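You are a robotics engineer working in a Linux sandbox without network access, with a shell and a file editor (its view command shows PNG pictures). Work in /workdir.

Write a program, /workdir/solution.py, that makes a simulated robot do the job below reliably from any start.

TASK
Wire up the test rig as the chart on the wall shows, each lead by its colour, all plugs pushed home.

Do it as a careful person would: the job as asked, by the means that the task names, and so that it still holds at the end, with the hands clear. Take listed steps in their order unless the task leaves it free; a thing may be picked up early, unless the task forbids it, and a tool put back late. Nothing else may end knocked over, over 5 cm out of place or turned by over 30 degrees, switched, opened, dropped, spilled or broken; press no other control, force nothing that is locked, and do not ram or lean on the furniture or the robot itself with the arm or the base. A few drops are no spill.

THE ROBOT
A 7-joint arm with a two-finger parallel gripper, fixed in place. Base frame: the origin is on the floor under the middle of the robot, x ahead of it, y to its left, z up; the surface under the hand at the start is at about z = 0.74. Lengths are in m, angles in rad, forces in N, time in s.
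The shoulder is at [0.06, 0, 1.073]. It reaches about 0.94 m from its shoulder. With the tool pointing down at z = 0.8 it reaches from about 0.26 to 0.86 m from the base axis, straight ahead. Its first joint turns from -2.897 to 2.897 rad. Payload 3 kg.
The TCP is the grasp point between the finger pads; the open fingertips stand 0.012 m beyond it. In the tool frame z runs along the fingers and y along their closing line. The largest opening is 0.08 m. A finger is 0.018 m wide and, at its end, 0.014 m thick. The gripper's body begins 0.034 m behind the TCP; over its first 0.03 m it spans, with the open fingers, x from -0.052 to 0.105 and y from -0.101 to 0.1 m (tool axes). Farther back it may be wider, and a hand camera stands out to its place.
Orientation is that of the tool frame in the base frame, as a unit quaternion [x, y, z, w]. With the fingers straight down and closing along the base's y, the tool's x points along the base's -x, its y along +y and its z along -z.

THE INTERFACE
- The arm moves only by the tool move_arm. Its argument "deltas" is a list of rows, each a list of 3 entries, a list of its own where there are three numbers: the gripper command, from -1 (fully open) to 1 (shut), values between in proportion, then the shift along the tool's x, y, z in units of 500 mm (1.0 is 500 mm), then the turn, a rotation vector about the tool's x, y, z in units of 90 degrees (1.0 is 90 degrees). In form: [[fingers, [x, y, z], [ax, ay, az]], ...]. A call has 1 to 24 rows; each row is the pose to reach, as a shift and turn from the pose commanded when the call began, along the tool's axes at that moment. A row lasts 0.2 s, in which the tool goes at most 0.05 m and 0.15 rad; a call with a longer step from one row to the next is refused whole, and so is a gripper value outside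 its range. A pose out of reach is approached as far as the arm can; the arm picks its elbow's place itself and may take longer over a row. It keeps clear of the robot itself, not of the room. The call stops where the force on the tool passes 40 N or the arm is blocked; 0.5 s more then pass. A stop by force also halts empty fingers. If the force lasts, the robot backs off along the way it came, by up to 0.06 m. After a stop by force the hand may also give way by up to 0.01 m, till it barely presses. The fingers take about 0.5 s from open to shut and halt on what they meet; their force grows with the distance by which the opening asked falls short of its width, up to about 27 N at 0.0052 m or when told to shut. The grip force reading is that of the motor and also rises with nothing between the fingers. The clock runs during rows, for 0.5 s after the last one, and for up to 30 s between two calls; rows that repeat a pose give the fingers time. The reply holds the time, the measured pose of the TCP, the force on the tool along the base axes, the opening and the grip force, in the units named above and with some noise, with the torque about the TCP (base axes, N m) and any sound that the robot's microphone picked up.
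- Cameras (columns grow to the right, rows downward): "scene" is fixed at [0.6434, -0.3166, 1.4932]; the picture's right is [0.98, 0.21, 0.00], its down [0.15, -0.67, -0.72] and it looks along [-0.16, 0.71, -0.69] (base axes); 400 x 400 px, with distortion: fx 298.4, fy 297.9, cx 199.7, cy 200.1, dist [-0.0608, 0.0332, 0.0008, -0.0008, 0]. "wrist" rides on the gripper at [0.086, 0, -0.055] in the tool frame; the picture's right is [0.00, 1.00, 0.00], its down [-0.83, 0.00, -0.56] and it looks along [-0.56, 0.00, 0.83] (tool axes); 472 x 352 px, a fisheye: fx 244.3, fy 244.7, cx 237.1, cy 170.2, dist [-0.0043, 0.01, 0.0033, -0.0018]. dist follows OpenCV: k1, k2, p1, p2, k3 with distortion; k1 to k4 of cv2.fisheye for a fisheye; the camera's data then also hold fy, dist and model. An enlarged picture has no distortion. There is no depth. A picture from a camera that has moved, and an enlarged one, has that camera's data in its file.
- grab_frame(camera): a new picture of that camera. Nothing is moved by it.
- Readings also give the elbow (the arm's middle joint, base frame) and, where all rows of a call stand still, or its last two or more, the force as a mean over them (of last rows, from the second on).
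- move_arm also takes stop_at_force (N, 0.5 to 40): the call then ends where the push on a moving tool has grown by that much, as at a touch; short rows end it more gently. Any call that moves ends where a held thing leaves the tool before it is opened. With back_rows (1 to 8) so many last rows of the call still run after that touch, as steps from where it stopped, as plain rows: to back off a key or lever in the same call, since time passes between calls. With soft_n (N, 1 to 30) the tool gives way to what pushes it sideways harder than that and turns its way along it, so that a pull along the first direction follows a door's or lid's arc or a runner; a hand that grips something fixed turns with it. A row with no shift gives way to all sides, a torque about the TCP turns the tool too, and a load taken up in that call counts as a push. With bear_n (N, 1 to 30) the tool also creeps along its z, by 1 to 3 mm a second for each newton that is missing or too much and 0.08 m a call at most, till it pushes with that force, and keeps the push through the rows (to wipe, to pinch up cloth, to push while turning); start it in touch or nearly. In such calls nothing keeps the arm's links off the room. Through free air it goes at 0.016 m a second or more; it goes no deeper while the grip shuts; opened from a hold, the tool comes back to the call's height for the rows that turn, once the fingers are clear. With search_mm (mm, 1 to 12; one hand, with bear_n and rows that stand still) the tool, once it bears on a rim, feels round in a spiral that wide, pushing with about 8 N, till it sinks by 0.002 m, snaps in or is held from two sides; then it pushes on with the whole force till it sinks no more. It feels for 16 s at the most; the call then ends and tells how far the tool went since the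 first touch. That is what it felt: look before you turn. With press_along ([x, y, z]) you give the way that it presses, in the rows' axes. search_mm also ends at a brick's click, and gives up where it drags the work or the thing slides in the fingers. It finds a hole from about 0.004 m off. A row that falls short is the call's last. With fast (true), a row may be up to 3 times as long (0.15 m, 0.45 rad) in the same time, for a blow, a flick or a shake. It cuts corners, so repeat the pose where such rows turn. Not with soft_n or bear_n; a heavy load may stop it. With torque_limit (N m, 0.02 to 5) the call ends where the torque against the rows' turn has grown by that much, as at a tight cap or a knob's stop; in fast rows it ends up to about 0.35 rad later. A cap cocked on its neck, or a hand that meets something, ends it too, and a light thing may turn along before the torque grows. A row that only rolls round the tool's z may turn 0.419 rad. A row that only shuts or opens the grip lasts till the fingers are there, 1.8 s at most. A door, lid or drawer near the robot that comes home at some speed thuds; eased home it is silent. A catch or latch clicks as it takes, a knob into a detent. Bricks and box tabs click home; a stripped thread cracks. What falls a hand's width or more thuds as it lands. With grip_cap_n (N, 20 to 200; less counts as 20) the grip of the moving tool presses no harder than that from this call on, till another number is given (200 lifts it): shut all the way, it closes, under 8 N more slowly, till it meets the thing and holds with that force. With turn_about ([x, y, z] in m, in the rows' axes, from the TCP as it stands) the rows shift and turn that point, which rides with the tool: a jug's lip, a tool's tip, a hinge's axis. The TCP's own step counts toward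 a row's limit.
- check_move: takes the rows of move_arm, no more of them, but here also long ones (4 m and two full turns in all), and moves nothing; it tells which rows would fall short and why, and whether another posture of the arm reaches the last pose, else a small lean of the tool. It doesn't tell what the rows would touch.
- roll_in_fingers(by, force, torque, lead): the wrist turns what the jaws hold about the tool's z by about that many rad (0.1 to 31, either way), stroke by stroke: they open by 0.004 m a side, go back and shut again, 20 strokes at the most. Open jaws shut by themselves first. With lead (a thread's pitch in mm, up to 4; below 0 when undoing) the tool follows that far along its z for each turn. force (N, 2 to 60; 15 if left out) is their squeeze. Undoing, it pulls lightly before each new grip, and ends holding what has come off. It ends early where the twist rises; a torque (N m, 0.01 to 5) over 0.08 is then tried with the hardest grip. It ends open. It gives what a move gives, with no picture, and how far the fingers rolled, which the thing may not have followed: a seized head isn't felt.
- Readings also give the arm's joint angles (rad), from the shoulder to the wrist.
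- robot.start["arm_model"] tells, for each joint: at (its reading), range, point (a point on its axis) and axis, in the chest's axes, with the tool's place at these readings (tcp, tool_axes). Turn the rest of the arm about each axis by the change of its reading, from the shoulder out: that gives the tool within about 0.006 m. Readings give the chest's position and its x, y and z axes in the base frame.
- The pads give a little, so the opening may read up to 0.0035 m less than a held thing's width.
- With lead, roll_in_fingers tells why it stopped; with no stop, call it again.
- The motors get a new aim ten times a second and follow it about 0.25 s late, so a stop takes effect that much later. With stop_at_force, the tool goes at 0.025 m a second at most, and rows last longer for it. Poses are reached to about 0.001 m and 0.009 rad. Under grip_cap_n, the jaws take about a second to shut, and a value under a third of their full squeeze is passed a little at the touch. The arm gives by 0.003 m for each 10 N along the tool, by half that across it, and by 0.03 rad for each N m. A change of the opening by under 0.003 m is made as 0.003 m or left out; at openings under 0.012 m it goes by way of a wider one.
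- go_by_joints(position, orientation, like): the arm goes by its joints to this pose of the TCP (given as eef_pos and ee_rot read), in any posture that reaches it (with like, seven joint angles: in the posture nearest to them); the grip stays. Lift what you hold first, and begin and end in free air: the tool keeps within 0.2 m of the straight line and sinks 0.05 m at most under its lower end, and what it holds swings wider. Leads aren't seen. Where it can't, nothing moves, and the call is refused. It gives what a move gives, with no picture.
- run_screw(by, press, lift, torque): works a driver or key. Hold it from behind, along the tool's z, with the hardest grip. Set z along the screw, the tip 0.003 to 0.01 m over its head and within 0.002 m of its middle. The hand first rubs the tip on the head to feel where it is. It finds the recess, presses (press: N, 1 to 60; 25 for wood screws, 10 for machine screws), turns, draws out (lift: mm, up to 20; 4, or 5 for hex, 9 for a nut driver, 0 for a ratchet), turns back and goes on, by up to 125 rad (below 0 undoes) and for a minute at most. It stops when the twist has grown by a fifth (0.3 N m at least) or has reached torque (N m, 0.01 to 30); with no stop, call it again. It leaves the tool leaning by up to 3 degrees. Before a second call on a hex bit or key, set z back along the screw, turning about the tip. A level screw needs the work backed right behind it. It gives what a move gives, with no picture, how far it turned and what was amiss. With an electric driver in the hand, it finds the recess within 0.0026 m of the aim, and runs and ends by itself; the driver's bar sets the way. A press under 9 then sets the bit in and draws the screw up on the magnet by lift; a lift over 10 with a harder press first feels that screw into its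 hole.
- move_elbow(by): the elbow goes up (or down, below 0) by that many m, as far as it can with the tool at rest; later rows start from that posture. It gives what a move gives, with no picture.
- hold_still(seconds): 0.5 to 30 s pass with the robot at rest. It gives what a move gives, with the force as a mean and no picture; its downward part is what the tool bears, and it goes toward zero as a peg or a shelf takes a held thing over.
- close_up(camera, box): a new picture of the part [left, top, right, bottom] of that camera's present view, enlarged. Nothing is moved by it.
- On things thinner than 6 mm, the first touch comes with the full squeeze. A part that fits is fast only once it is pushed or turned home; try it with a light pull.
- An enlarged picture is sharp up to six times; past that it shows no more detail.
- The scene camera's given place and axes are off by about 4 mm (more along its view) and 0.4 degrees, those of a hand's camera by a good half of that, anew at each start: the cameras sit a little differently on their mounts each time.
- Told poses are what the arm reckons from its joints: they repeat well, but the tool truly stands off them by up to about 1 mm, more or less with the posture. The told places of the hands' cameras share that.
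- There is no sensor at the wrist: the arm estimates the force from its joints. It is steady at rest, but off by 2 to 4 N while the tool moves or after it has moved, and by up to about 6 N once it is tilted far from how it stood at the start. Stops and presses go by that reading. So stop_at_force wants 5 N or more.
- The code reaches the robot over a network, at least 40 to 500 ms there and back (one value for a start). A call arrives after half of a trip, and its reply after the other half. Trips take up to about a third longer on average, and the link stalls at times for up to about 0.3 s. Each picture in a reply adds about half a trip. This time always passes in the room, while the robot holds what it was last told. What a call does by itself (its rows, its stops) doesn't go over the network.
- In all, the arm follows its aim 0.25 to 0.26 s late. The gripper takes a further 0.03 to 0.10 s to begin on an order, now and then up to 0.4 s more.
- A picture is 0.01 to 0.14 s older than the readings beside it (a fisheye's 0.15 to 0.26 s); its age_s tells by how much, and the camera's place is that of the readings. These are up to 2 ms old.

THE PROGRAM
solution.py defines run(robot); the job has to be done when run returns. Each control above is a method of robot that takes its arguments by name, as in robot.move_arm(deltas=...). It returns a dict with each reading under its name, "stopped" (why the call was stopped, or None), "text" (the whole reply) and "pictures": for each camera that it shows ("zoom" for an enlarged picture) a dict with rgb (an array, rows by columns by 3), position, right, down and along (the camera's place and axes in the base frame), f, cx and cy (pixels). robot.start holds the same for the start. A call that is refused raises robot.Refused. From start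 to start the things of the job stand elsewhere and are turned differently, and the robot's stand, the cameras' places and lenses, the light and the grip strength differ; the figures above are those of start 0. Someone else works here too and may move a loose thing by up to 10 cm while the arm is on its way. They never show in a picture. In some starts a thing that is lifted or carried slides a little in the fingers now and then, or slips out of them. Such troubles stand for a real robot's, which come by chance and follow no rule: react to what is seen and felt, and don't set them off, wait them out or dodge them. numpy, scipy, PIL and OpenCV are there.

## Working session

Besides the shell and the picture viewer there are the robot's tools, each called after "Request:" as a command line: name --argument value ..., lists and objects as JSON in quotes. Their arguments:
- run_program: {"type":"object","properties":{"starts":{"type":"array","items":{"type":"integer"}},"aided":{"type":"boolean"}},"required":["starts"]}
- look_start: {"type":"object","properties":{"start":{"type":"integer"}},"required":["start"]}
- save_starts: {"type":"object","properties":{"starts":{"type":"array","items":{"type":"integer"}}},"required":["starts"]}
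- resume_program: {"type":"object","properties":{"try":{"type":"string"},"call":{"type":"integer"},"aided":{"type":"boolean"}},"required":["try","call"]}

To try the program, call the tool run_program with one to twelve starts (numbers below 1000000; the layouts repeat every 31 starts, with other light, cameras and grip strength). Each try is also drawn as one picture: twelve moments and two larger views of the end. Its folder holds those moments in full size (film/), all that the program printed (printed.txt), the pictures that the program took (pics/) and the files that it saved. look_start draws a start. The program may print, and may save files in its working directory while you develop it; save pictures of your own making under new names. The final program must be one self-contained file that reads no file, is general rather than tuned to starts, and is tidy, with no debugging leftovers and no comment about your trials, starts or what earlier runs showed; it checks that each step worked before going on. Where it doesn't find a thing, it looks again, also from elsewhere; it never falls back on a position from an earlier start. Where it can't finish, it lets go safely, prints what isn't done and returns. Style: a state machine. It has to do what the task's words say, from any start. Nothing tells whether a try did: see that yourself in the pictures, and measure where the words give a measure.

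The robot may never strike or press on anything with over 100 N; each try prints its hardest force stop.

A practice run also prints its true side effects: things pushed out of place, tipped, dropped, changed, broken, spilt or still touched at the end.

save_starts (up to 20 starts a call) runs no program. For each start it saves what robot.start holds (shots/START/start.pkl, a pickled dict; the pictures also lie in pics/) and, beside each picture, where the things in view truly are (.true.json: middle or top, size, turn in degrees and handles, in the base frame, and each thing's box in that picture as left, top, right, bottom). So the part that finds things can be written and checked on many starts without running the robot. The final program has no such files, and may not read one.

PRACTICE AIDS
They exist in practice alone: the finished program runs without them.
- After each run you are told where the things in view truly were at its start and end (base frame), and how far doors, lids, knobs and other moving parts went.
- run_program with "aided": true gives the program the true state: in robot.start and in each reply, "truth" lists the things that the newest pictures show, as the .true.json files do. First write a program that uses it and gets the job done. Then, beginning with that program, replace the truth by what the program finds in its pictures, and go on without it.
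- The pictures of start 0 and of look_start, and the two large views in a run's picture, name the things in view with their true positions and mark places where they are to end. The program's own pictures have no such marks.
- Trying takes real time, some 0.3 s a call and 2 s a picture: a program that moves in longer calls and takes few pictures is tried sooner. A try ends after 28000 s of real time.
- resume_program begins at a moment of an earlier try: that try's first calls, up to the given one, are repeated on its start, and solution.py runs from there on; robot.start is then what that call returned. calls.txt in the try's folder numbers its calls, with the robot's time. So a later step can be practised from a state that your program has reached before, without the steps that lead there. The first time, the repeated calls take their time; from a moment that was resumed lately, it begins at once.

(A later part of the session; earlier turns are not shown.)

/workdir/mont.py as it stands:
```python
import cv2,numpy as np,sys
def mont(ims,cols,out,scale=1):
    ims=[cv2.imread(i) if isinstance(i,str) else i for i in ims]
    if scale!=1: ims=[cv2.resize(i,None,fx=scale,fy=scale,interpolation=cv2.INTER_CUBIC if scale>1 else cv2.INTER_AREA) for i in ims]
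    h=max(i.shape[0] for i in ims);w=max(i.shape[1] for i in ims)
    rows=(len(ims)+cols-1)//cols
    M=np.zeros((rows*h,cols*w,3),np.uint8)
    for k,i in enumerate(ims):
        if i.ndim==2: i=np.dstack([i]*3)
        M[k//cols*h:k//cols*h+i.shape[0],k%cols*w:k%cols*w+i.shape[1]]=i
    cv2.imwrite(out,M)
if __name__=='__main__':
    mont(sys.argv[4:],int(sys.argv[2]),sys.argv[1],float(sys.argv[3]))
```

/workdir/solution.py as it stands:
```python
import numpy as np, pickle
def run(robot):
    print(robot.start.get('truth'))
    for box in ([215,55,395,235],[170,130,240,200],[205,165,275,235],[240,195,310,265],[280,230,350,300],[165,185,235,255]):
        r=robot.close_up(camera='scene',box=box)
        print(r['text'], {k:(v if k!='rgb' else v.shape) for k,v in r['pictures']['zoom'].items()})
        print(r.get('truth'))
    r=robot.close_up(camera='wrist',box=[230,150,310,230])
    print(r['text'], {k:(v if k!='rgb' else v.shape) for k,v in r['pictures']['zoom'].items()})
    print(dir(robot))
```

```bash
cd /workdir; ls -R runs/003_start0; cat runs/003_start0/calls.txt; cut -c1-420 runs/003_start0/printed.txt | grep -v '^\[{'; python3 mont.py v/a.png 3 1.5 runs/003_start0/pics/00[1-6]*.png
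```

```text
runs/003_start0:
calls.txt
film
film.png
pics
printed.txt
solution.py

runs/003_start0/film:
00_0s.png
01_0s.png
02_0s.png
03_0s.png
04_0s.png
05_0s.png
06_1s.png
07_1s.png
08_1s.png
09_1s.png
10_1s.png
11_1s.png

runs/003_start0/pics:
000_scene.json
000_scene.png
000_wrist.json
000_wrist.png
001_zoom.json
001_zoom.png
002_zoom.json
002_zoom.png
003_zoom.json
003_zoom.png
004_zoom.json
004_zoom.png
005_zoom.json
005_zoom.png
006_zoom.json
006_zoom.png
007_zoom.json
007_zoom.png
1 0.1 s close_up
2 0.2 s close_up
3 0.2 s close_up
4 0.3 s close_up
5 0.4 s close_up
6 0.5 s close_up
7 0.6 s close_up
2.15 times; it has an f, cx and cy of its own {'position': array([ 0.6434, -0.3166,  1.4932]), 'right': array([0.9768, 0.2142, 0.    ]), 'down': array([ 0.1476, -0.6731, -0.7247]), 'along': array([-0.1552,  0.7079, -0.6891]), 'f': 642.3, 'cx': -33.0, 'cy': 322.6, 'age_s': 0.043, 'rgb': (400, 400, 3)}
5.67 times; it has an f, cx and cy of its own {'position': array([ 0.6434, -0.3166,  1.4932]), 'right': array([0.9768, 0.2142, 0.    ]), 'down': array([ 0.1476, -0.6731, -0.7247]), 'along': array([-0.1552,  0.7079, -0.6891]), 'f': 1692.6, 'cx': 169.7, 'cy': 400.4, 'age_s': 0.033, 'rgb': (400, 400, 3)}
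5.67 times; it has an f, cx and cy of its own {'position': array([ 0.6434, -0.3166,  1.4932]), 'right': array([0.9768, 0.2142, 0.    ]), 'down': array([ 0.1476, -0.6731, -0.7247]), 'along': array([-0.1552,  0.7079, -0.6891]), 'f': 1692.6, 'cx': -29.9, 'cy': 200.6, 'age_s': 0.047, 'rgb': (400, 400, 3)}
5.62 times; it has an f, cx and cy of its own {'position': array([ 0.6434, -0.3166,  1.4932]), 'right': array([0.9768, 0.2142, 0.    ]), 'down': array([ 0.1476, -0.6731, -0.7247]), 'along': array([-0.1552,  0.7079, -0.6891]), 'f': 1676.6, 'cx': -226.8, 'cy': 30.1, 'age_s': 0.027, 'rgb': (400, 400, 3)}
5.51 times; it has an f, cx and cy of its own {'position': array([ 0.6434, -0.3166,  1.4932]), 'right': array([0.9768, 0.2142, 0.    ]), 'down': array([ 0.1476, -0.6731, -0.7247]), 'along': array([-0.1552,  0.7079, -0.6891]), 'f': 1645.5, 'cx': -445.0, 'cy': -164.0, 'age_s': 0.05, 'rgb': (400, 400, 3)}
5.69 times; it has an f, cx and cy of its own {'position': array([ 0.6434, -0.3166,  1.4932]), 'right': array([0.9768, 0.2142, 0.    ]), 'down': array([ 0.1476, -0.6731, -0.7247]), 'along': array([-0.1552,  0.7079, -0.6891]), 'f': 1698.6, 'cx': 198.2, 'cy': 86.0, 'age_s': 0.04, 'rgb': (400, 400, 3)}
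5.62 times; it has an f, cx and cy of its own {'position': array([0.1879, 0.369 , 1.0733]), 'right': array([0.0023, 1.    , 0.0014]), 'down': array([ 0.8261, -0.0027,  0.5635]), 'along': array([ 5.635e-01, -2.000e-04, -8.261e-01]), 'f': 1372.2, 'cx': 40.6, 'cy': 117.8, 'age_s': 0.211, 'rgb': (472, 472, 3)}
['Refused', '__class__', '__copy__', '__deepcopy__', '__delattr__', '__dict__', '__dir__', '__doc__', '__eq__', '__firstlineno__', '__format__', '__ge__', '__getattr__', '__getattribute__', '__getstate__', '__gt__', '__hash__', '__init__', '__init_subclass__', '__le__', '__lt__', '__module__', '__ne__', '__new__', '__reduce__', '__reduce_ex__', '__repr__', '__setattr__', '__sizeof__', '__static_attributes__', '__str_
```

View /workdir/v/a.png

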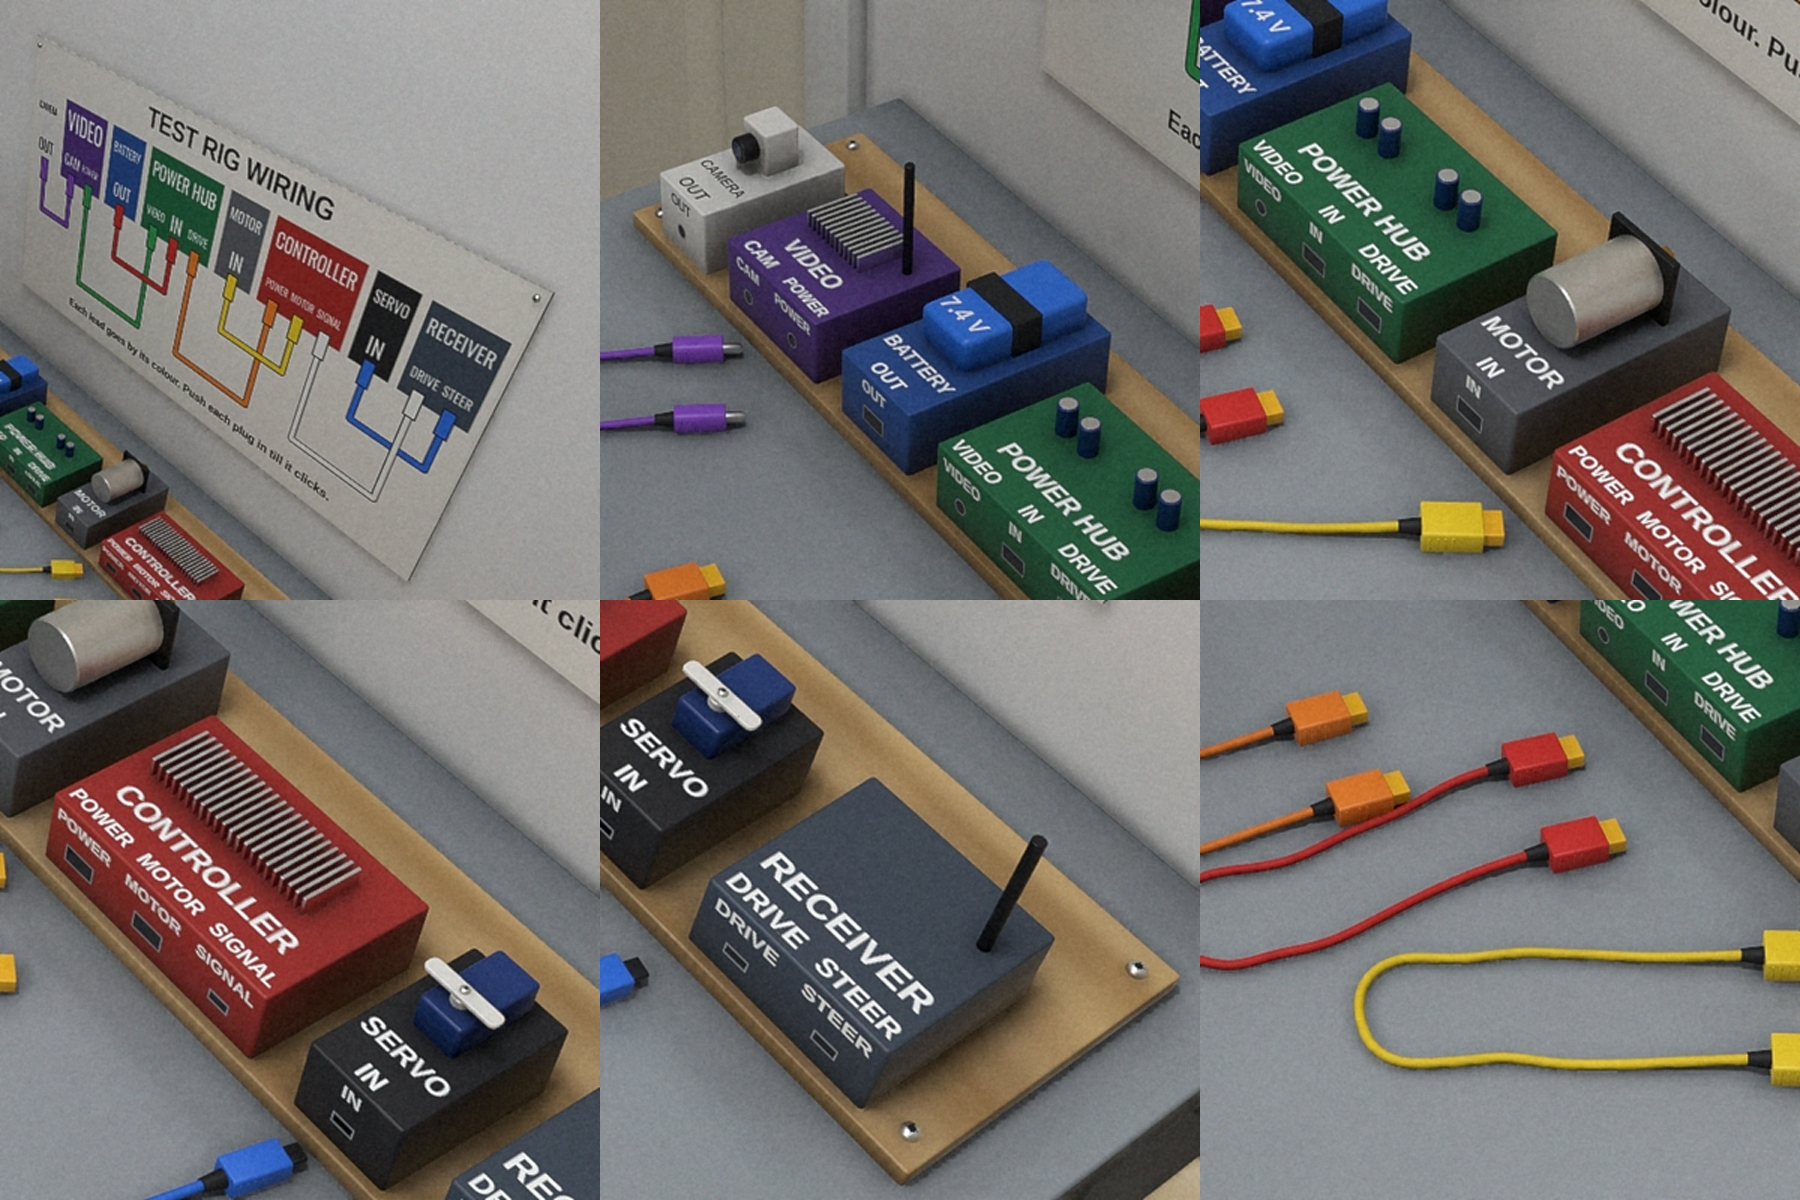

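```bash
cd /workdir; python3 mont.py v/a.png 5 1 $(for i in $(seq 12 30); do echo shots/$i/pics/000_scene.png; done)
python3 - <<'E'
import json,pickle
names=set()
for s in range(31):
    d=pickle.load(open(f'shots/{s}/start.pkl','rb'))
    w=d['pictures']['wrist'];c=d['pictures']['scene']
    import numpy as np
    seen={}
    for cam in('scene','wrist'):
        for t in json.load(open(f'shots/{s}/pics/000_{cam}.true.json'))['things']:
            seen[(t['name'],tuple(t['centre']))]=t; names.add(t['name'])
    print(s,c['f'],w['f'],np.round(w['position']-d['eef_pos'],4),w['along'],[ (t['name'][0],t['centre'][2],t['tilt']) for t in seen.values() if 'plug' in t['name'] and (t['centre'][2]>0.747 or t['tilt']!=90)])
print(names)
E
```

```text
0 298.4 244.3 [-0.0866  0.0006  0.0546] [ 5.634e-01 -3.000e-04 -8.262e-01] []
1 331.6 244.3 [-0.0866 -0.0005  0.0549] [ 0.5625  0.0012 -0.8268] []
2 329.0 244.3 [-0.0864  0.0006  0.0545] [ 0.5645 -0.003  -0.8254] [('y', 0.746, 87)]
3 310.1 244.3 [-0.0845 -0.0004  0.0551] [ 0.5623  0.0016 -0.827 ] []
4 331.8 244.3 [-0.0846 -0.0002  0.0551] [ 5.595e-01  6.000e-04 -8.288e-01] [('y', 0.746, 87)]
5 472.2 244.3 [-0.0864  0.0006  0.0545] [ 5.637e-01  4.000e-04 -8.259e-01] []
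6 305.9 244.3 [-0.0846  0.0001  0.0547] [ 0.5608  0.0009 -0.828 ] [('o', 0.746, 87)]
7 460.2 244.3 [-0.0864 -0.0002  0.0546] [ 5.623e-01 -1.000e-04 -8.270e-01] []
8 319.9 244.3 [-0.085  -0.0007  0.0552] [ 5.625e-01 -3.000e-04 -8.268e-01] [('y', 0.746, 88)]
9 472.6 244.3 [-0.0849 -0.0006  0.0547] [ 5.624e-01  3.000e-04 -8.268e-01] [('y', 0.748, 89)]
10 315.7 244.3 [-0.0848  0.0008  0.0546] [ 5.625e-01  1.000e-04 -8.268e-01] []
11 424.2 244.3 [-0.0849 -0.0005  0.0548] [ 0.5624 -0.0019 -0.8269] []
12 316.4 244.3 [-0.0858  0.0009  0.0546] [ 5.633e-01 -1.000e-04 -8.262e-01] []
13 310.3 244.3 [-0.0851  0.0005  0.0546] [ 0.5628  0.0015 -0.8267] [('o', 0.746, 87)]
14 331.7 244.3 [-0.0865 -0.0004  0.0546] [ 0.5626  0.0011 -0.8267] [('p', 0.746, 87)]
15 347.0 244.3 [-0.0863 -0.0004  0.0549] [ 0.5595 -0.0017 -0.8288] [('o', 0.746, 87)]
16 354.2 244.3 [-0.0862  0.0006  0.0548] [ 5.617e-01  7.000e-04 -8.273e-01] []
17 300.0 244.3 [-0.0861 -0.0007  0.0548] [ 0.5619  0.0009 -0.8272] [('r', 0.746, 87)]
18 307.8 244.3 [-0.0849  0.      0.0547] [ 5.620e-01  4.000e-04 -8.272e-01] [('p', 0.746, 89)]
19 295.5 244.3 [-0.086  -0.0011  0.0547] [ 0.5616 -0.     -0.8274] [('g', 0.746, 87)]
20 303.9 244.3 [-0.0867 -0.0007  0.0546] [ 0.5633  0.0034 -0.8263] [('p', 0.746, 87)]
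21 304.8 244.3 [-0.0857  0.001   0.0545] [ 0.5645  0.0019 -0.8254] [('g', 0.746, 87), ('r', 0.746, 87)]
22 469.8 244.3 [-0.0868  0.0001  0.0548] [ 0.5644 -0.0013 -0.8255] [('p', 0.746, 87)]
23 341.6 244.3 [-0.0854  0.0012  0.0549] [ 5.628e-01  4.000e-04 -8.266e-01] [('g', 0.746, 87), ('r', 0.746, 87)]
24 296.3 244.3 [-0.0866  0.0002  0.0548] [ 5.627e-01  2.000e-04 -8.266e-01] [('y', 0.746, 89)]
25 352.4 244.3 [-0.0854  0.0008  0.0546] [ 5.631e-01 -2.000e-04 -8.264e-01] [('r', 0.746, 87)]
26 328.1 244.3 [-0.0849  0.0007  0.0548] [ 5.620e-01 -5.000e-04 -8.271e-01] [('p', 0.746, 87)]
27 385.0 244.3 [-0.0851  0.0008  0.0547] [ 5.620e-01  2.000e-04 -8.271e-01] []
28 355.7 244.3 [-0.0846 -0.0003  0.055 ] [ 0.5622 -0.     -0.8271] []
29 384.2 244.3 [-0.0853  0.0007  0.0547] [ 0.5616  0.0032 -0.8274] [('o', 0.746, 87)]
30 388.8 244.3 [-0.0856 -0.001   0.0548] [ 5.610e-01  5.000e-04 -8.278e-01] []
{'yellow lead', 'red lead', 'purple lead', 'red plug', 'orange plug', 'purple plug', 'blue lead', 'green lead', 'yellow plug', 'green plug', 'orange lead'}
```

View /workdir/v/a.png

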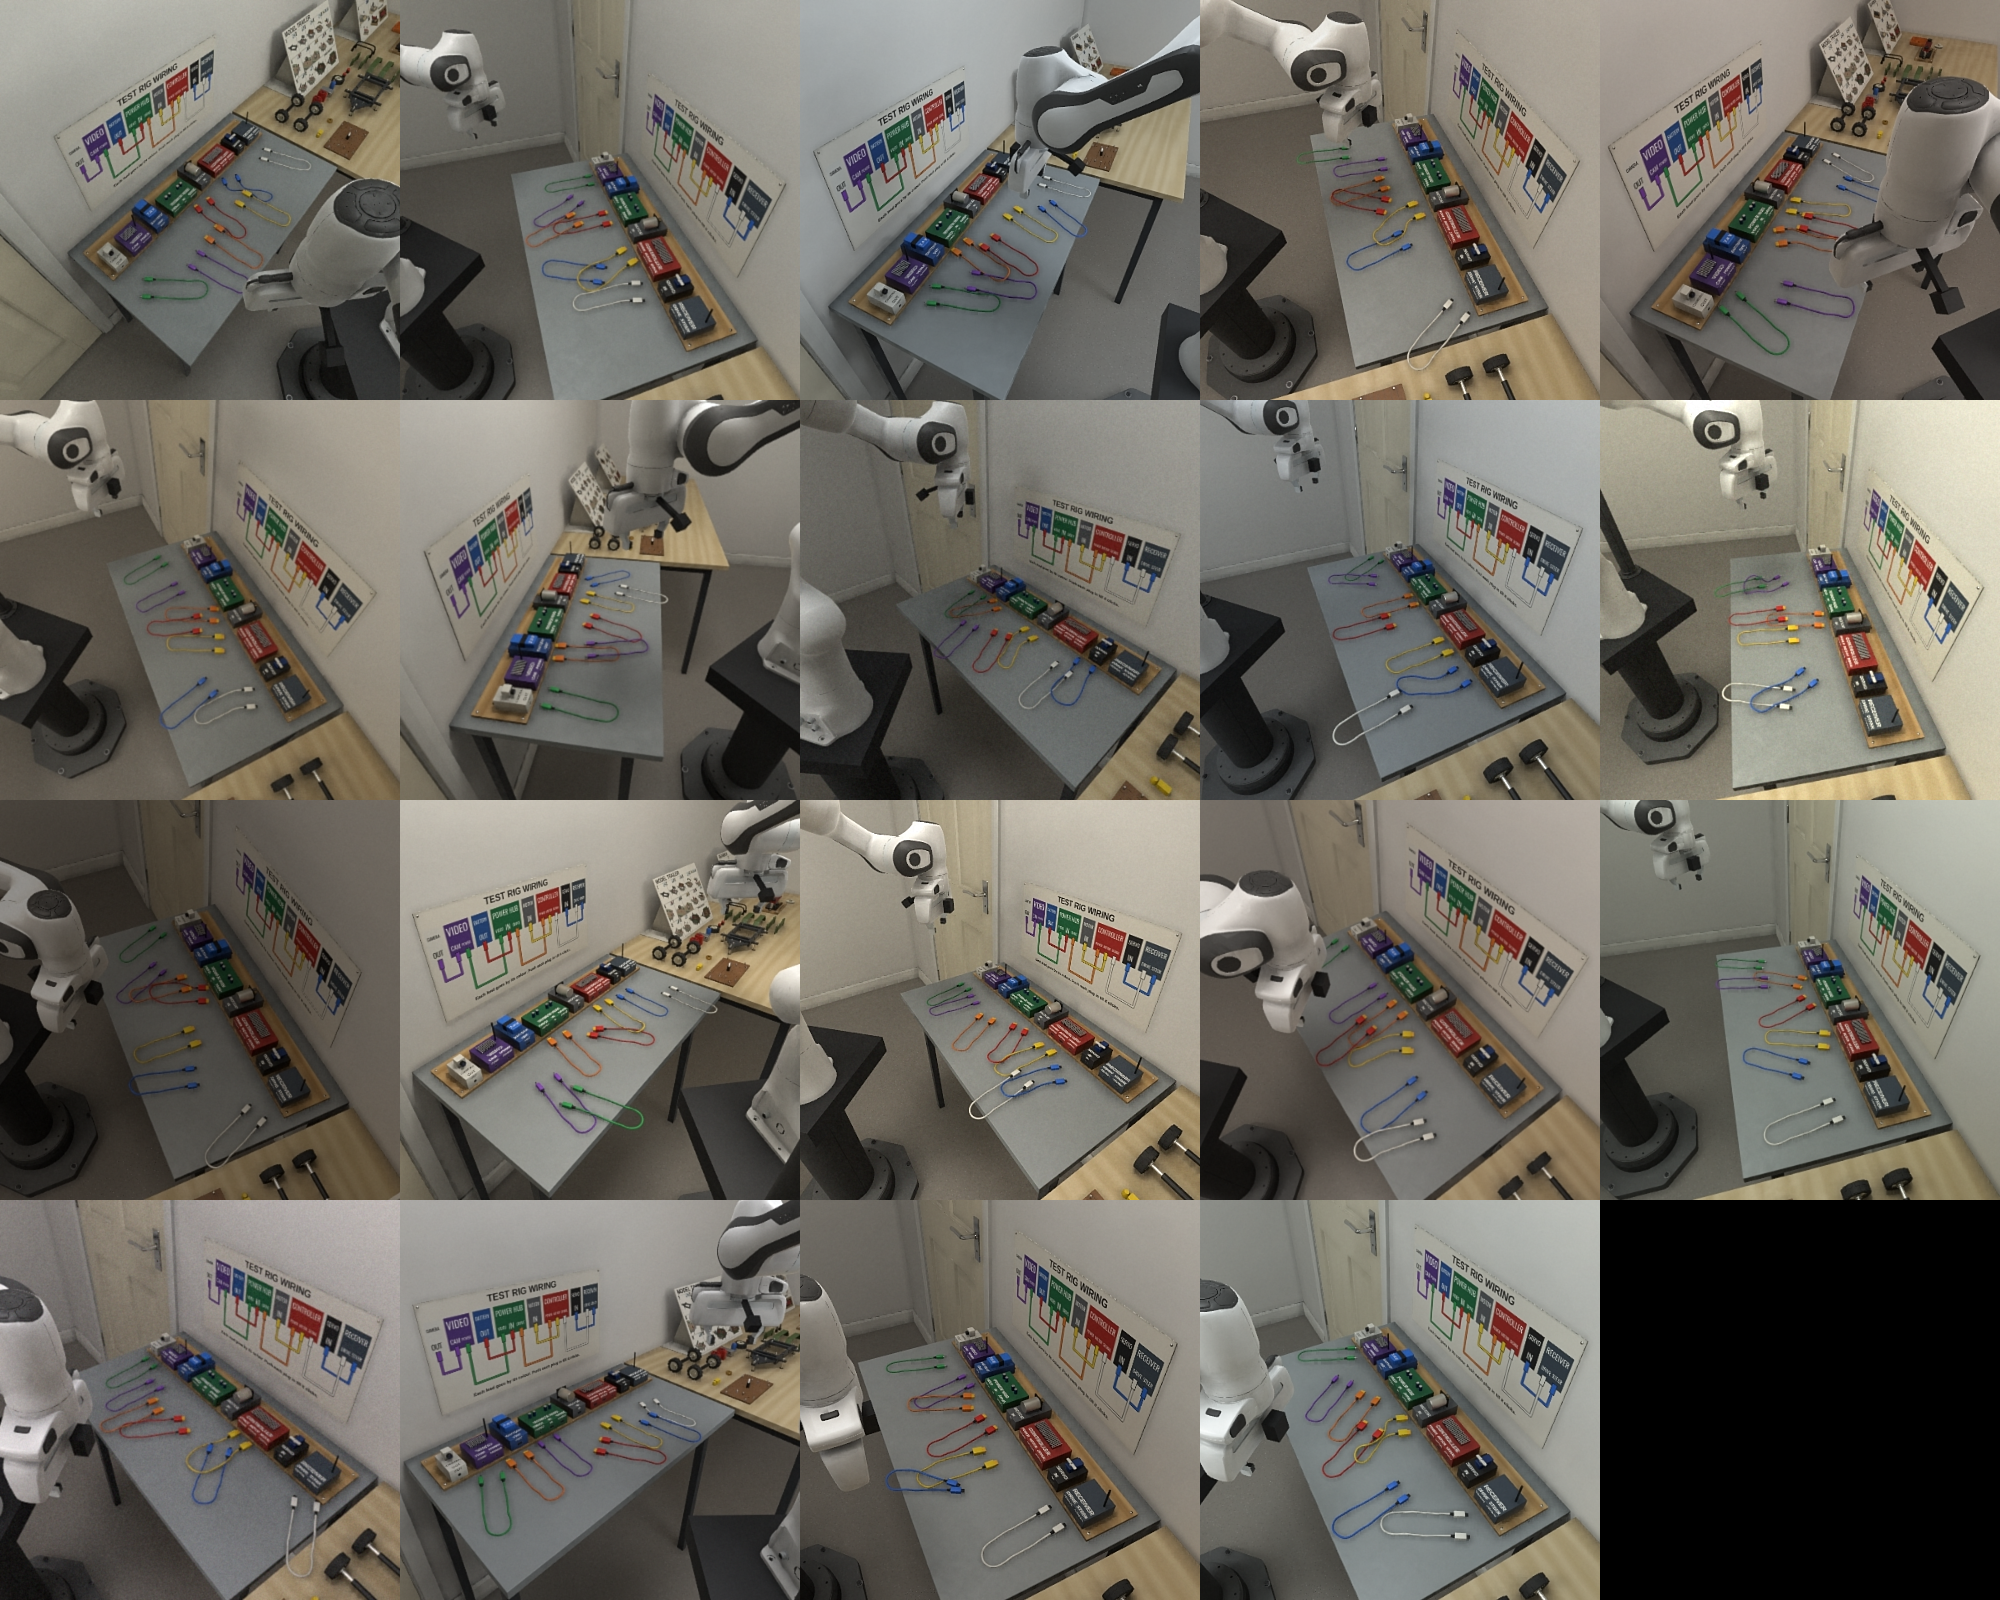

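```bash
cd /workdir; mkdir -p src exp; cat > src/base0.py <<'E'
import numpy as np, cv2, pickle, time
from scipy.spatial.transform import Rotation as Rot

class View:
    def __init__(s, pic):
        s.rgb = np.asarray(pic['rgb']) if 'rgb' in pic else None
        s.p = np.array(pic['position'], float)
        R = np.array([pic['right'], pic['down'], pic['along']], float).T
        u,_,vt=np.linalg.svd(R); s.R=u@vt
        s.f = np.array([pic['f'], pic.get('fy', pic['f'])]); s.c = np.array([pic['cx'], pic['cy']])
        s.model = pic.get('model'); s.dist = np.array(pic.get('dist', [0]*5), float)
    def project(s, P):
        q = (np.asarray(P, float) - s.p) @ s.R
        if s.model == 'fisheye':
            r = np.maximum(np.hypot(q[...,0], q[...,1]),1e-9); t = np.arctan2(r, q[...,2]); k=s.dist
            d = t*(1+k[0]*t**2+k[1]*t**4+k[2]*t**6+k[3]*t**8)
            xy = q[...,:2]*(d/r)[...,None]
        else:
            xy = q[...,:2]/q[...,2:]
            if s.model:
                k1,k2,p1,p2,k3=s.dist; x,y=xy[...,0],xy[...,1]; r2=x*x+y*y; g=1+k1*r2+k2*r2**2+k3*r2**3
                xy=np.stack([x*g+2*p1*x*y+p2*(r2+2*x*x), y*g+p1*(r2+2*y*y)+2*p2*x*y],-1)
        return xy*s.f+s.c
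    def ray(s, uv):
        uv=np.asarray(uv,float); sh=uv.shape[:-1]; K=np.array([[s.f[0],0,s.c[0]],[0,s.f[1],s.c[1]],[0,0,1]])
        pts=uv.reshape(-1,1,2)
        xy=(cv2.fisheye.undistortPoints(pts,K,s.dist) if s.model=='fisheye' else cv2.undistortPoints(pts,K,s.dist)).reshape(-1,2)
        d=np.c_[xy,np.ones(len(xy))]@s.R.T
        return (d/np.linalg.norm(d,axis=1,keepdims=True)).reshape(*sh,3)
    def on_z(s, uv, z):
        d=s.ray(uv); return s.p+d*((z-s.p[2])/d[...,2:])

def down(yaw, pitch=0., roll=0.):
    return Rot.from_euler('ZYX',[yaw,-pitch,roll]).as_matrix()@np.diag([-1.,1,-1])

class Arm:
    def __init__(s, robot):
        s.robot=robot; s.grip=-1.; s.take(robot.start)
    def take(s, r):
        s.r=r; s.p=np.array(r['eef_pos']); s.R=Rot.from_quat(r['ee_rot']).as_matrix(); return r
    def go(s, p, R=None, step=0.04, turn=0.13, hold=0, **kw):
        R=s.R if R is None else R
        d=s.R.T@(np.asarray(p)-s.p); w=Rot.from_matrix(s.R.T@R).as_rotvec()
        n=int(max(1,np.ceil(np.linalg.norm(d)/step),np.ceil(np.linalg.norm(w)/turn)))
        rows=[[s.grip,list(d*min(k,n)/n/.5),list(w*min(k,n)/n/(np.pi/2))] for k in range(1,n+1+hold)]
        r=s.take(s.robot.move_arm(deltas=rows[:24],**kw))
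        if len(rows)>24 and not r['stopped']: return s.go(p,R,step,turn,hold,**kw)
        return r
    def jaws(s,w,**kw):
        s.grip=float(1-w/0.04)
        return s.take(s.robot.move_arm(deltas=[[s.grip,[0,0,0],[0,0,0]]],**kw))
E
cat > dev.py <<'E'
import sys,json; sys.path.insert(0,'/workdir/src')
from base0 import *
from mont import mont
def load(path):
    d=json.load(open(path.replace('.png','.json'))); d['rgb']=cv2.imread(path)[...,::-1].copy(); return d
E
python3 - <<'E'
from dev import *
np.set_printoptions(precision=4,suppress=True)
v=View(load('runs/003_start0/pics/002_zoom.png'))
a=v.on_z(np.array([[35,213],[260,135]])/1.5,0.748);print(a)
v=View(load('runs/003_start0/pics/005_zoom.png'))
b=v.on_z(np.array([[310,572],[580,377]])/1.5,0.748);print(b)
d=b[0]-a[0];print(np.linalg.norm(d),np.degrees(np.arctan2(d[1],d[0])))
E
```

```text
[[0.3056 0.7039 0.748 ]
 [0.402  0.7978 0.748 ]]
[[0.8684 0.1402 0.748 ]
 [0.9645 0.2357 0.748 ]]
0.7965044610601014 -45.043886130416354
```

```bash
cd /workdir; cat > exp/e1.py <<'E'
def run(robot):
    a=Arm(robot); yaw=np.radians(45); O=np.array([.587,.422,0]); Z=Rot.from_euler('z',yaw).as_matrix()
    W=lambda x,y,z: O+Z@np.array([x,y,z])
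    for y in (0.3,0.1,-0.1,-0.3):
        t=time.time(); p=W(-0.04,y,0.80); R=down(yaw)
        r=a.go(p,R); print('move',time.time()-t,r['text'],list(r['pictures'].keys()),list(r.keys()))
        print('err',(a.p-p)*1e3,Rot.from_matrix(a.R@R.T).as_rotvec())
        r=a.go(p,R); print('err',(a.p-p)*1e3,Rot.from_matrix(a.R@R.T).as_rotvec())
        t=time.time(); r=robot.grab_frame(camera='wrist'); print('grab',time.time()-t,r['text'],list(r.keys()))
        t=time.time(); r=robot.close_up(camera='wrist',box=[137,130,337,280]); print('zoom',time.time()-t,r['text'],r['pictures']['zoom']['rgb'].shape)
        t=time.time(); r=robot.close_up(camera='wrist',box=[197,210,277,290]); print('zoom',time.time()-t,r['text'],r['pictures']['zoom']['rgb'].shape)
E
cat src/base0.py exp/e1.py > solution.py
```

```text
(no output)
```

Request:
run_program --starts '[0]'

```text
start 0: the program ran to its end; ended at 11 s after 20 calls; force stops 0; side effects: none; picture: runs/004_start0/film.png
truly, at the start (base frame, m): green lead middle [0.204, 0.539, 0.744]; green plug middle [0.272, 0.622, 0.745], turned -53.0 degrees; green plug middle [0.303, 0.58, 0.746], turned -53.0 degrees; purple lead middle [0.277, 0.557, 0.742]; purple plug middle [0.37, 0.611, 0.745], turned -74.0 degrees; purple plug middle [0.385, 0.561, 0.745], turned -74.0 degrees; orange lead middle [0.333, 0.367, 0.742]; orange plug middle [0.404, 0.447, 0.745], turned -56.0 degrees; orange plug middle [0.433, 0.404, 0.745], turned -56.0 degrees; red lead middle [0.431, 0.357, 0.742]; red plug middle [0.499, 0.442, 0.745], turned -60.0 degrees; red plug middle [0.525, 0.397, 0.745], turned -60.0 degrees; yellow lead middle [0.525, 0.31, 0.742]; yellow plug middle [0.621, 0.356, 0.745], turned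 -79.0 degrees; yellow plug middle [0.631, 0.305, 0.745], turned -79.0 degrees; blue lead middle [0.67, 0.165, 0.742]
truly, at the end (base frame, m): green lead middle [0.204, 0.539, 0.744]; orange lead middle [0.333, 0.367, 0.742]; orange plug middle [0.404, 0.447, 0.745], turned -56.0 degrees; orange plug middle [0.433, 0.404, 0.745], turned -56.0 degrees; red lead middle [0.431, 0.357, 0.742]; red plug middle [0.499, 0.442, 0.745], turned -60.0 degrees; red plug middle [0.525, 0.397, 0.745], turned -60.0 degrees; yellow lead middle [0.525, 0.31, 0.742]; yellow plug middle [0.621, 0.356, 0.745], turned -79.0 degrees; yellow plug middle [0.631, 0.305, 0.745], turned -79.0 degrees; blue lead middle [0.67, 0.165, 0.742]; blue plug middle [0.744, 0.24, 0.745], turned -57.0 degrees; blue plug middle [0.773, 0.197, 0.745], turned -58.0 degrees; white lead middle [0.56, 0.05, 0.742]; white plug middle [0.651, 0.106, 0.745], turned -73.0 degrees; white plug middle [0.666, 0.058, 0.745], turned -72.0 degrees
.00554109  0.00229519 -0.00396658]
err [-0.50505063  0.37359313 -0.7       ] [-0.00630855 -0.00044834 -0.00581582]
grab 0.711113452911377 taken ['stopped', 'text', 'taken', 'pictures']
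zoom 0.6596777439117432 2.06 times; it has an f, cx and cy of its own (472, 472, 3)
zoom 0.6115198135375977 5.16 times; it has an f, cx and cy of its own (472, 472, 3)
move 0.991379976272583 t: 7.8
eef_pos: [0.6306, 0.3234, 0.8]
ee_rot: [-0.385, 0.923, 0.001, 0.0]
ft_force: [-0.1, 1.1, 0.5]
ft_torque: [-0.16, -0.01, -0.06]
grip_width: 0.0801
grasp_force: 0.1
joint angles: [0.478, 0.705, 0.04, 1.777, -0.04, 0.66, -0.251]
elbow: [0.2959, 0.126, 1.2601]
joints allow a turn about the tool's z of: [2.793, -3.84]
chest position: [0.0002, 0.0002, 1.073]
chest axes: [[1.0, -0.0001, -0.0001], [0.0001, 1.0, -0.0001], [0.0001, 0.0001, 1.0]] [] ['stopped', 'text', 't', 'eef_pos', 'ee_rot', 'ft_force', 'ft_torque', 'grip_width', 'grasp_force', 'joint angles', 'elbow', "joints allow a turn about the tool's z of", 'chest position', 'chest axes', 'pictures']
err [1.17359313 0.39494937 0.        ] [0.00184762 0.00076531 0.00495325]
err [ 0.17359313 -0.00505063  0.        ] [ 0.0007656  -0.00184833  0.00310682]
grab 0.6650218963623047 taken ['stopped', 'text', 'taken', 'pictures']
zoom 0.6630182266235352 2.06 times; it has an f, cx and cy of its own (472, 472, 3)
zoom 0.5935976505279541 5.16 times; it has an f, cx and cy of its own (472, 472, 3)
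move 1.0507020950317383 t: 10.4
eef_pos: [0.77, 0.1812, 0.7998]
ee_rot: [-0.383, 0.924, 0.001, 0.0]
ft_force: [-1.5, 0.8, 1.5]
ft_torque: [-0.25, -0.08, 0.05]
grip_width: 0.0801
grasp_force: 0.1
joint angles: [0.232, 0.923, 0.023, 1.368, -0.023, 0.852, -0.524]
elbow: [0.3529, 0.0711, 1.198]
joints allow a turn about the tool's z of: [2.967, -3.491]
chest position: [0.0001, 0.0001, 1.073]
chest axes: [[1.0, 0.0, 0.0], [0.0, 1.0, 0.0], [0.0, 0.0, 1.0]] [] ['stopped', 'text', 't', 'eef_pos', 'ee_rot', 'ft_force', 'ft_torque', 'grip_width', 'grasp_force', 'joint angles', 'elbow', "joints allow a turn about the tool's z of", 'chest position', 'chest axes', 'pictures']
err [-0.84776311 -0.3836944  -0.2       ] [0.00184733 0.00076519 0.00049262]
err [ 0.15223689 -0.3836944  -0.2       ] [-0.00184804 -0.00076548 -0.00135522]
grab 0.770766019821167 taken ['stopped', 'text', 'taken', 'pictures']
zoom 0.6210384368896484 2.06 times; it has an f, cx and cy of its own (472, 472, 3)
zoom 0.5115337371826172 5.16 times; it has an f, cx and cy of its own (472, 472, 3)
```

```bash
cd /workdir; ls runs/004_start0/pics; cat runs/004_start0/pics/003*.json; python3 mont.py v/a.png 4 1 runs/004_start0/pics/0{01,04,07,10,02,05,08,11,03,06,09,12}*.png
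```

```text
000_scene.json
000_scene.png
000_wrist.json
000_wrist.png
003_wrist.json
003_wrist.png
004_zoom.json
004_zoom.png
005_zoom.json
005_zoom.png
009_wrist.json
009_wrist.png
010_zoom.json
010_zoom.png
011_zoom.json
011_zoom.png
014_wrist.json
014_wrist.png
015_zoom.json
015_zoom.png
016_zoom.json
016_zoom.png
020_wrist.json
020_wrist.png
021_zoom.json
021_zoom.png
022_zoom.json
022_zoom.png
{"position": [0.2853, 0.5453, 0.8544], "right": [-0.7081, 0.7062, 0.0024], "down": [0.5844, 0.5842, 0.5632], "along": [0.3964, 0.4001, -0.8263], "f": 244.3, "cx": 237.1, "cy": 170.2, "fy": 244.7, "dist": [-0.0043, 0.01, 0.0033, -0.0018], "model": "fisheye", "age_s": 0.216}[ WARN:0@0.009] global loadsave.cpp:275 findDecoder imread_('runs/004_start0/pics/001*.png'): can't open/read file: check file path/integrity
[ WARN:0@0.021] global loadsave.cpp:275 findDecoder imread_('runs/004_start0/pics/007*.png'): can't open/read file: check file path/integrity
[ WARN:0@0.029] global loadsave.cpp:275 findDecoder imread_('runs/004_start0/pics/002*.png'): can't open/read file: check file path/integrity
[ WARN:0@0.036] global loadsave.cpp:275 findDecoder imread_('runs/004_start0/pics/008*.png'): can't open/read file: check file path/integrity
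[ WARN:0@0.049] global loadsave.cpp:275 findDecoder imread_('runs/004_start0/pics/006*.png'): can't open/read file: check file path/integrity
[ WARN:0@0.055] global loadsave.cpp:275 findDecoder imread_('runs/004_start0/pics/012*.png'): can't open/read file: check file path/integrity
Traceback (most recent call last):
  File "/workdir/mont.py", line 13, in <module>
    mont(sys.argv[4:],int(sys.argv[2]),sys.argv[1],float(sys.argv[3]))
    ~~~~^^^^^^^^^^^^^^^^^^^^^^^^^^^^^^^^^^^^^^^^^^^^^^^^^^^^^^^^^^^^^^
  File "/workdir/mont.py", line 5, in mont
    h=max(i.shape[0] for i in ims);w=max(i.shape[1] for i in ims)
  File "/workdir/mont.py", line 5, in <genexpr>
    h=max(i.shape[0] for i in ims);w=max(i.shape[1] for i in ims)
          ^^^^^^^
AttributeError: 'NoneType' object has no attribute 'shape'
```

View /workdir/v/a.png

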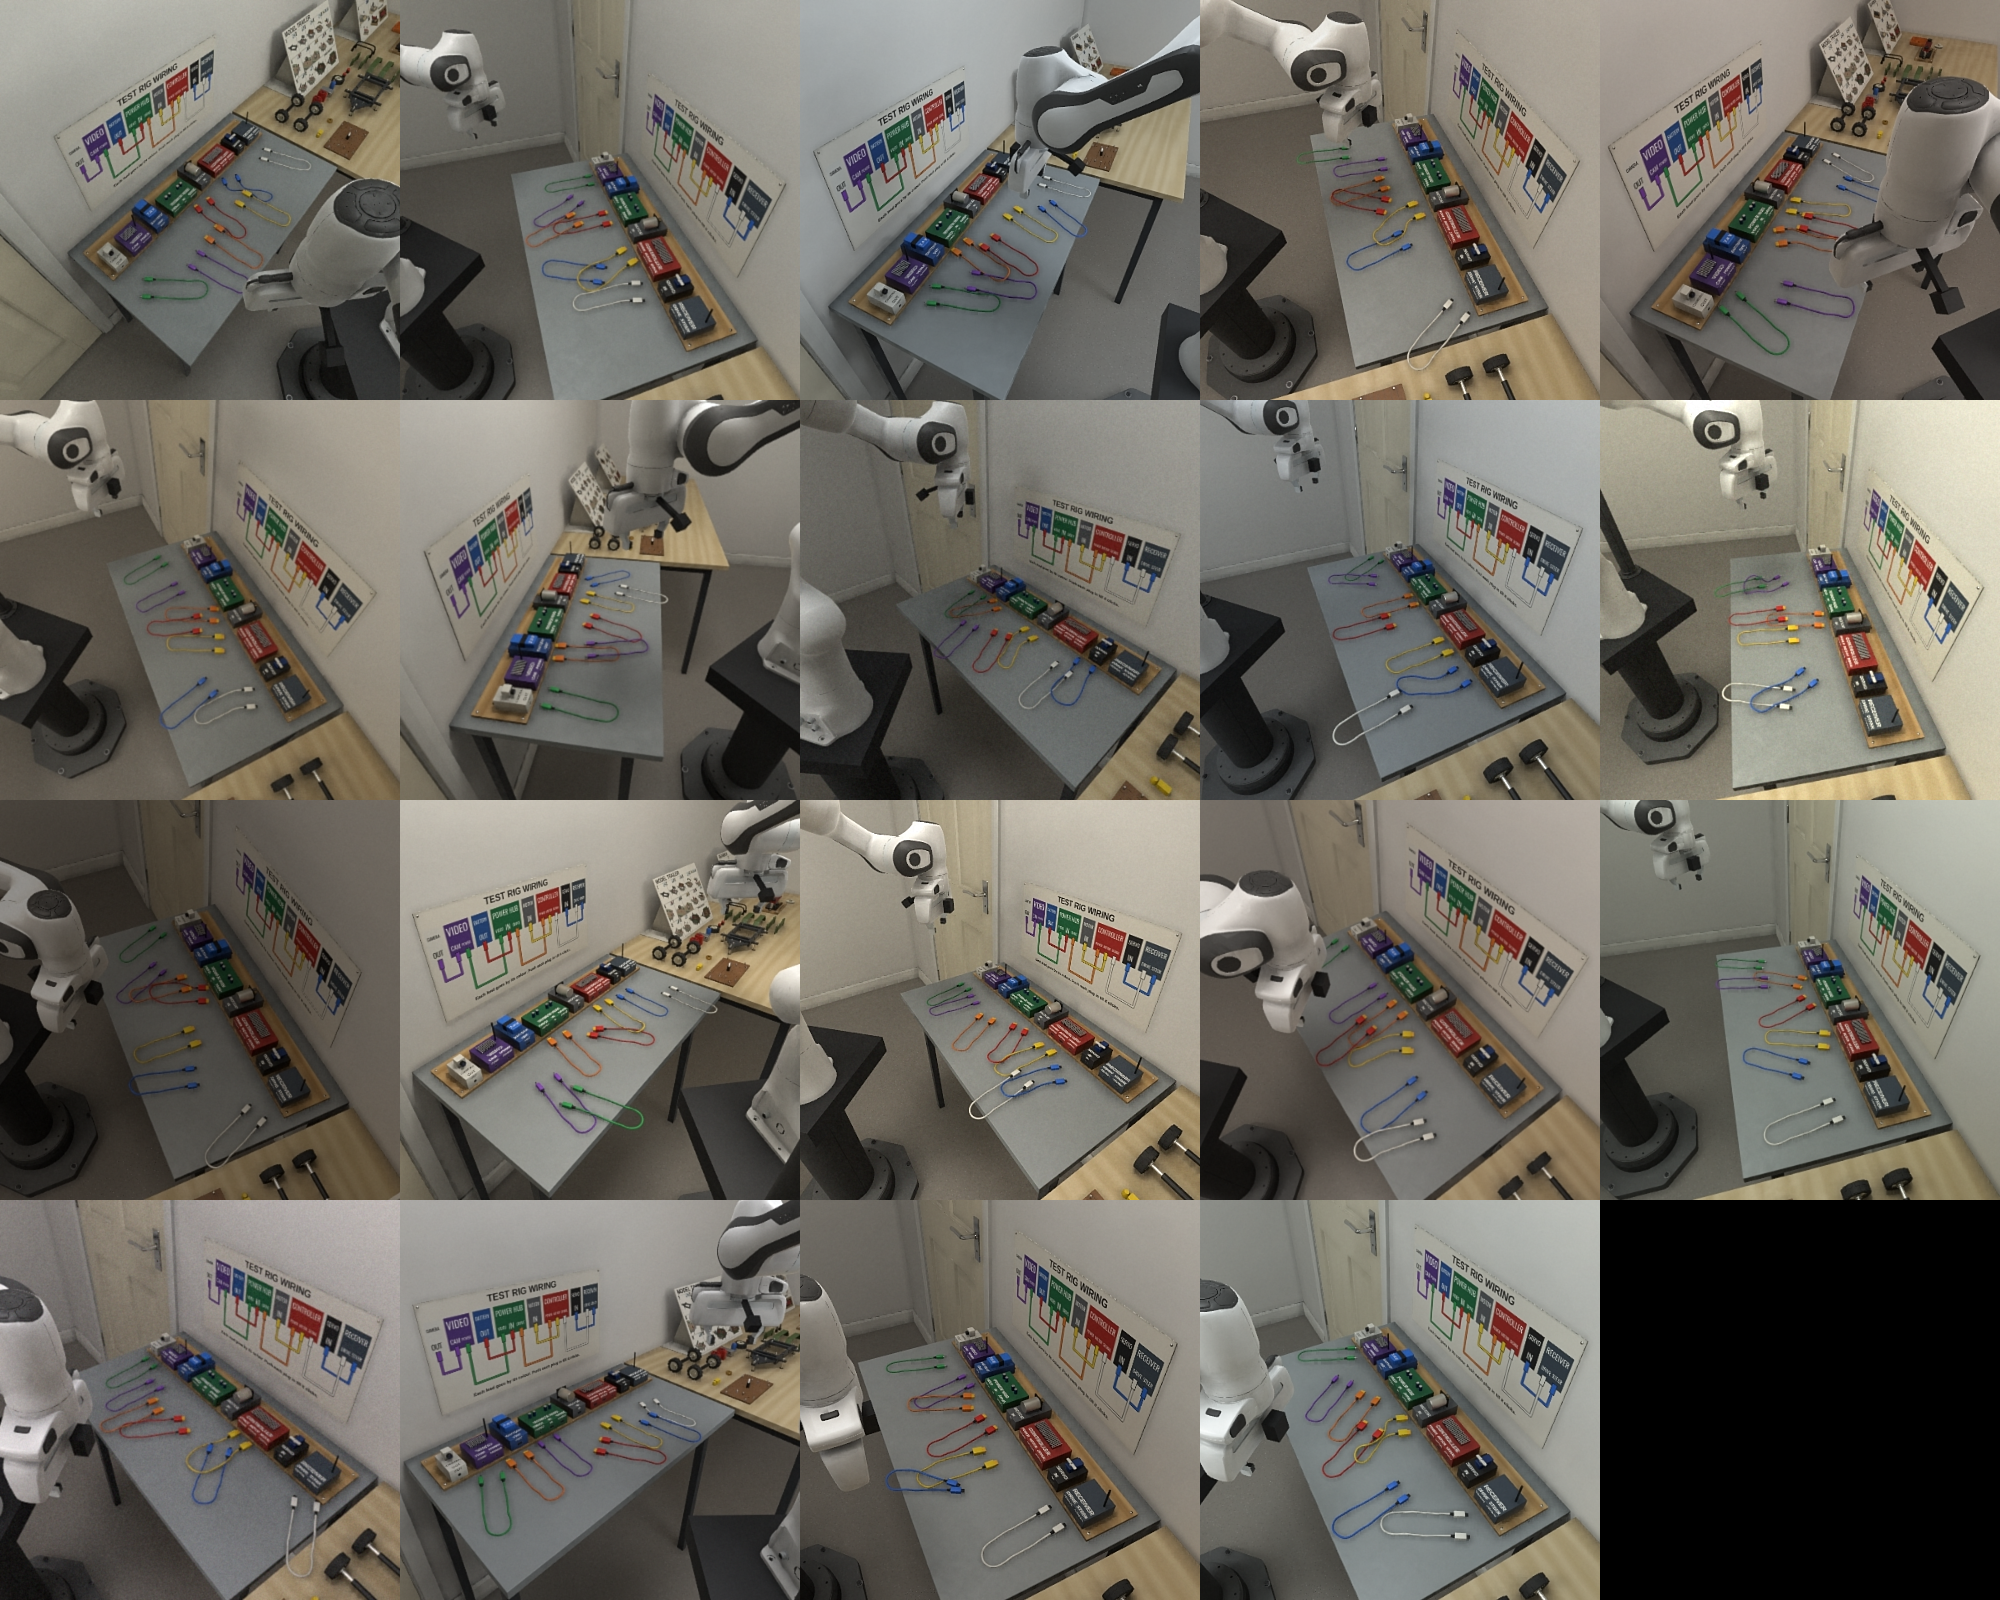

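```bash
cd /workdir; rm v/a.png; python3 mont.py v/a.png 4 1 runs/004_start0/pics/0{03,09,14,20,04,10,15,21,05,11,16,22}*.png
```

```text
(no output)
```

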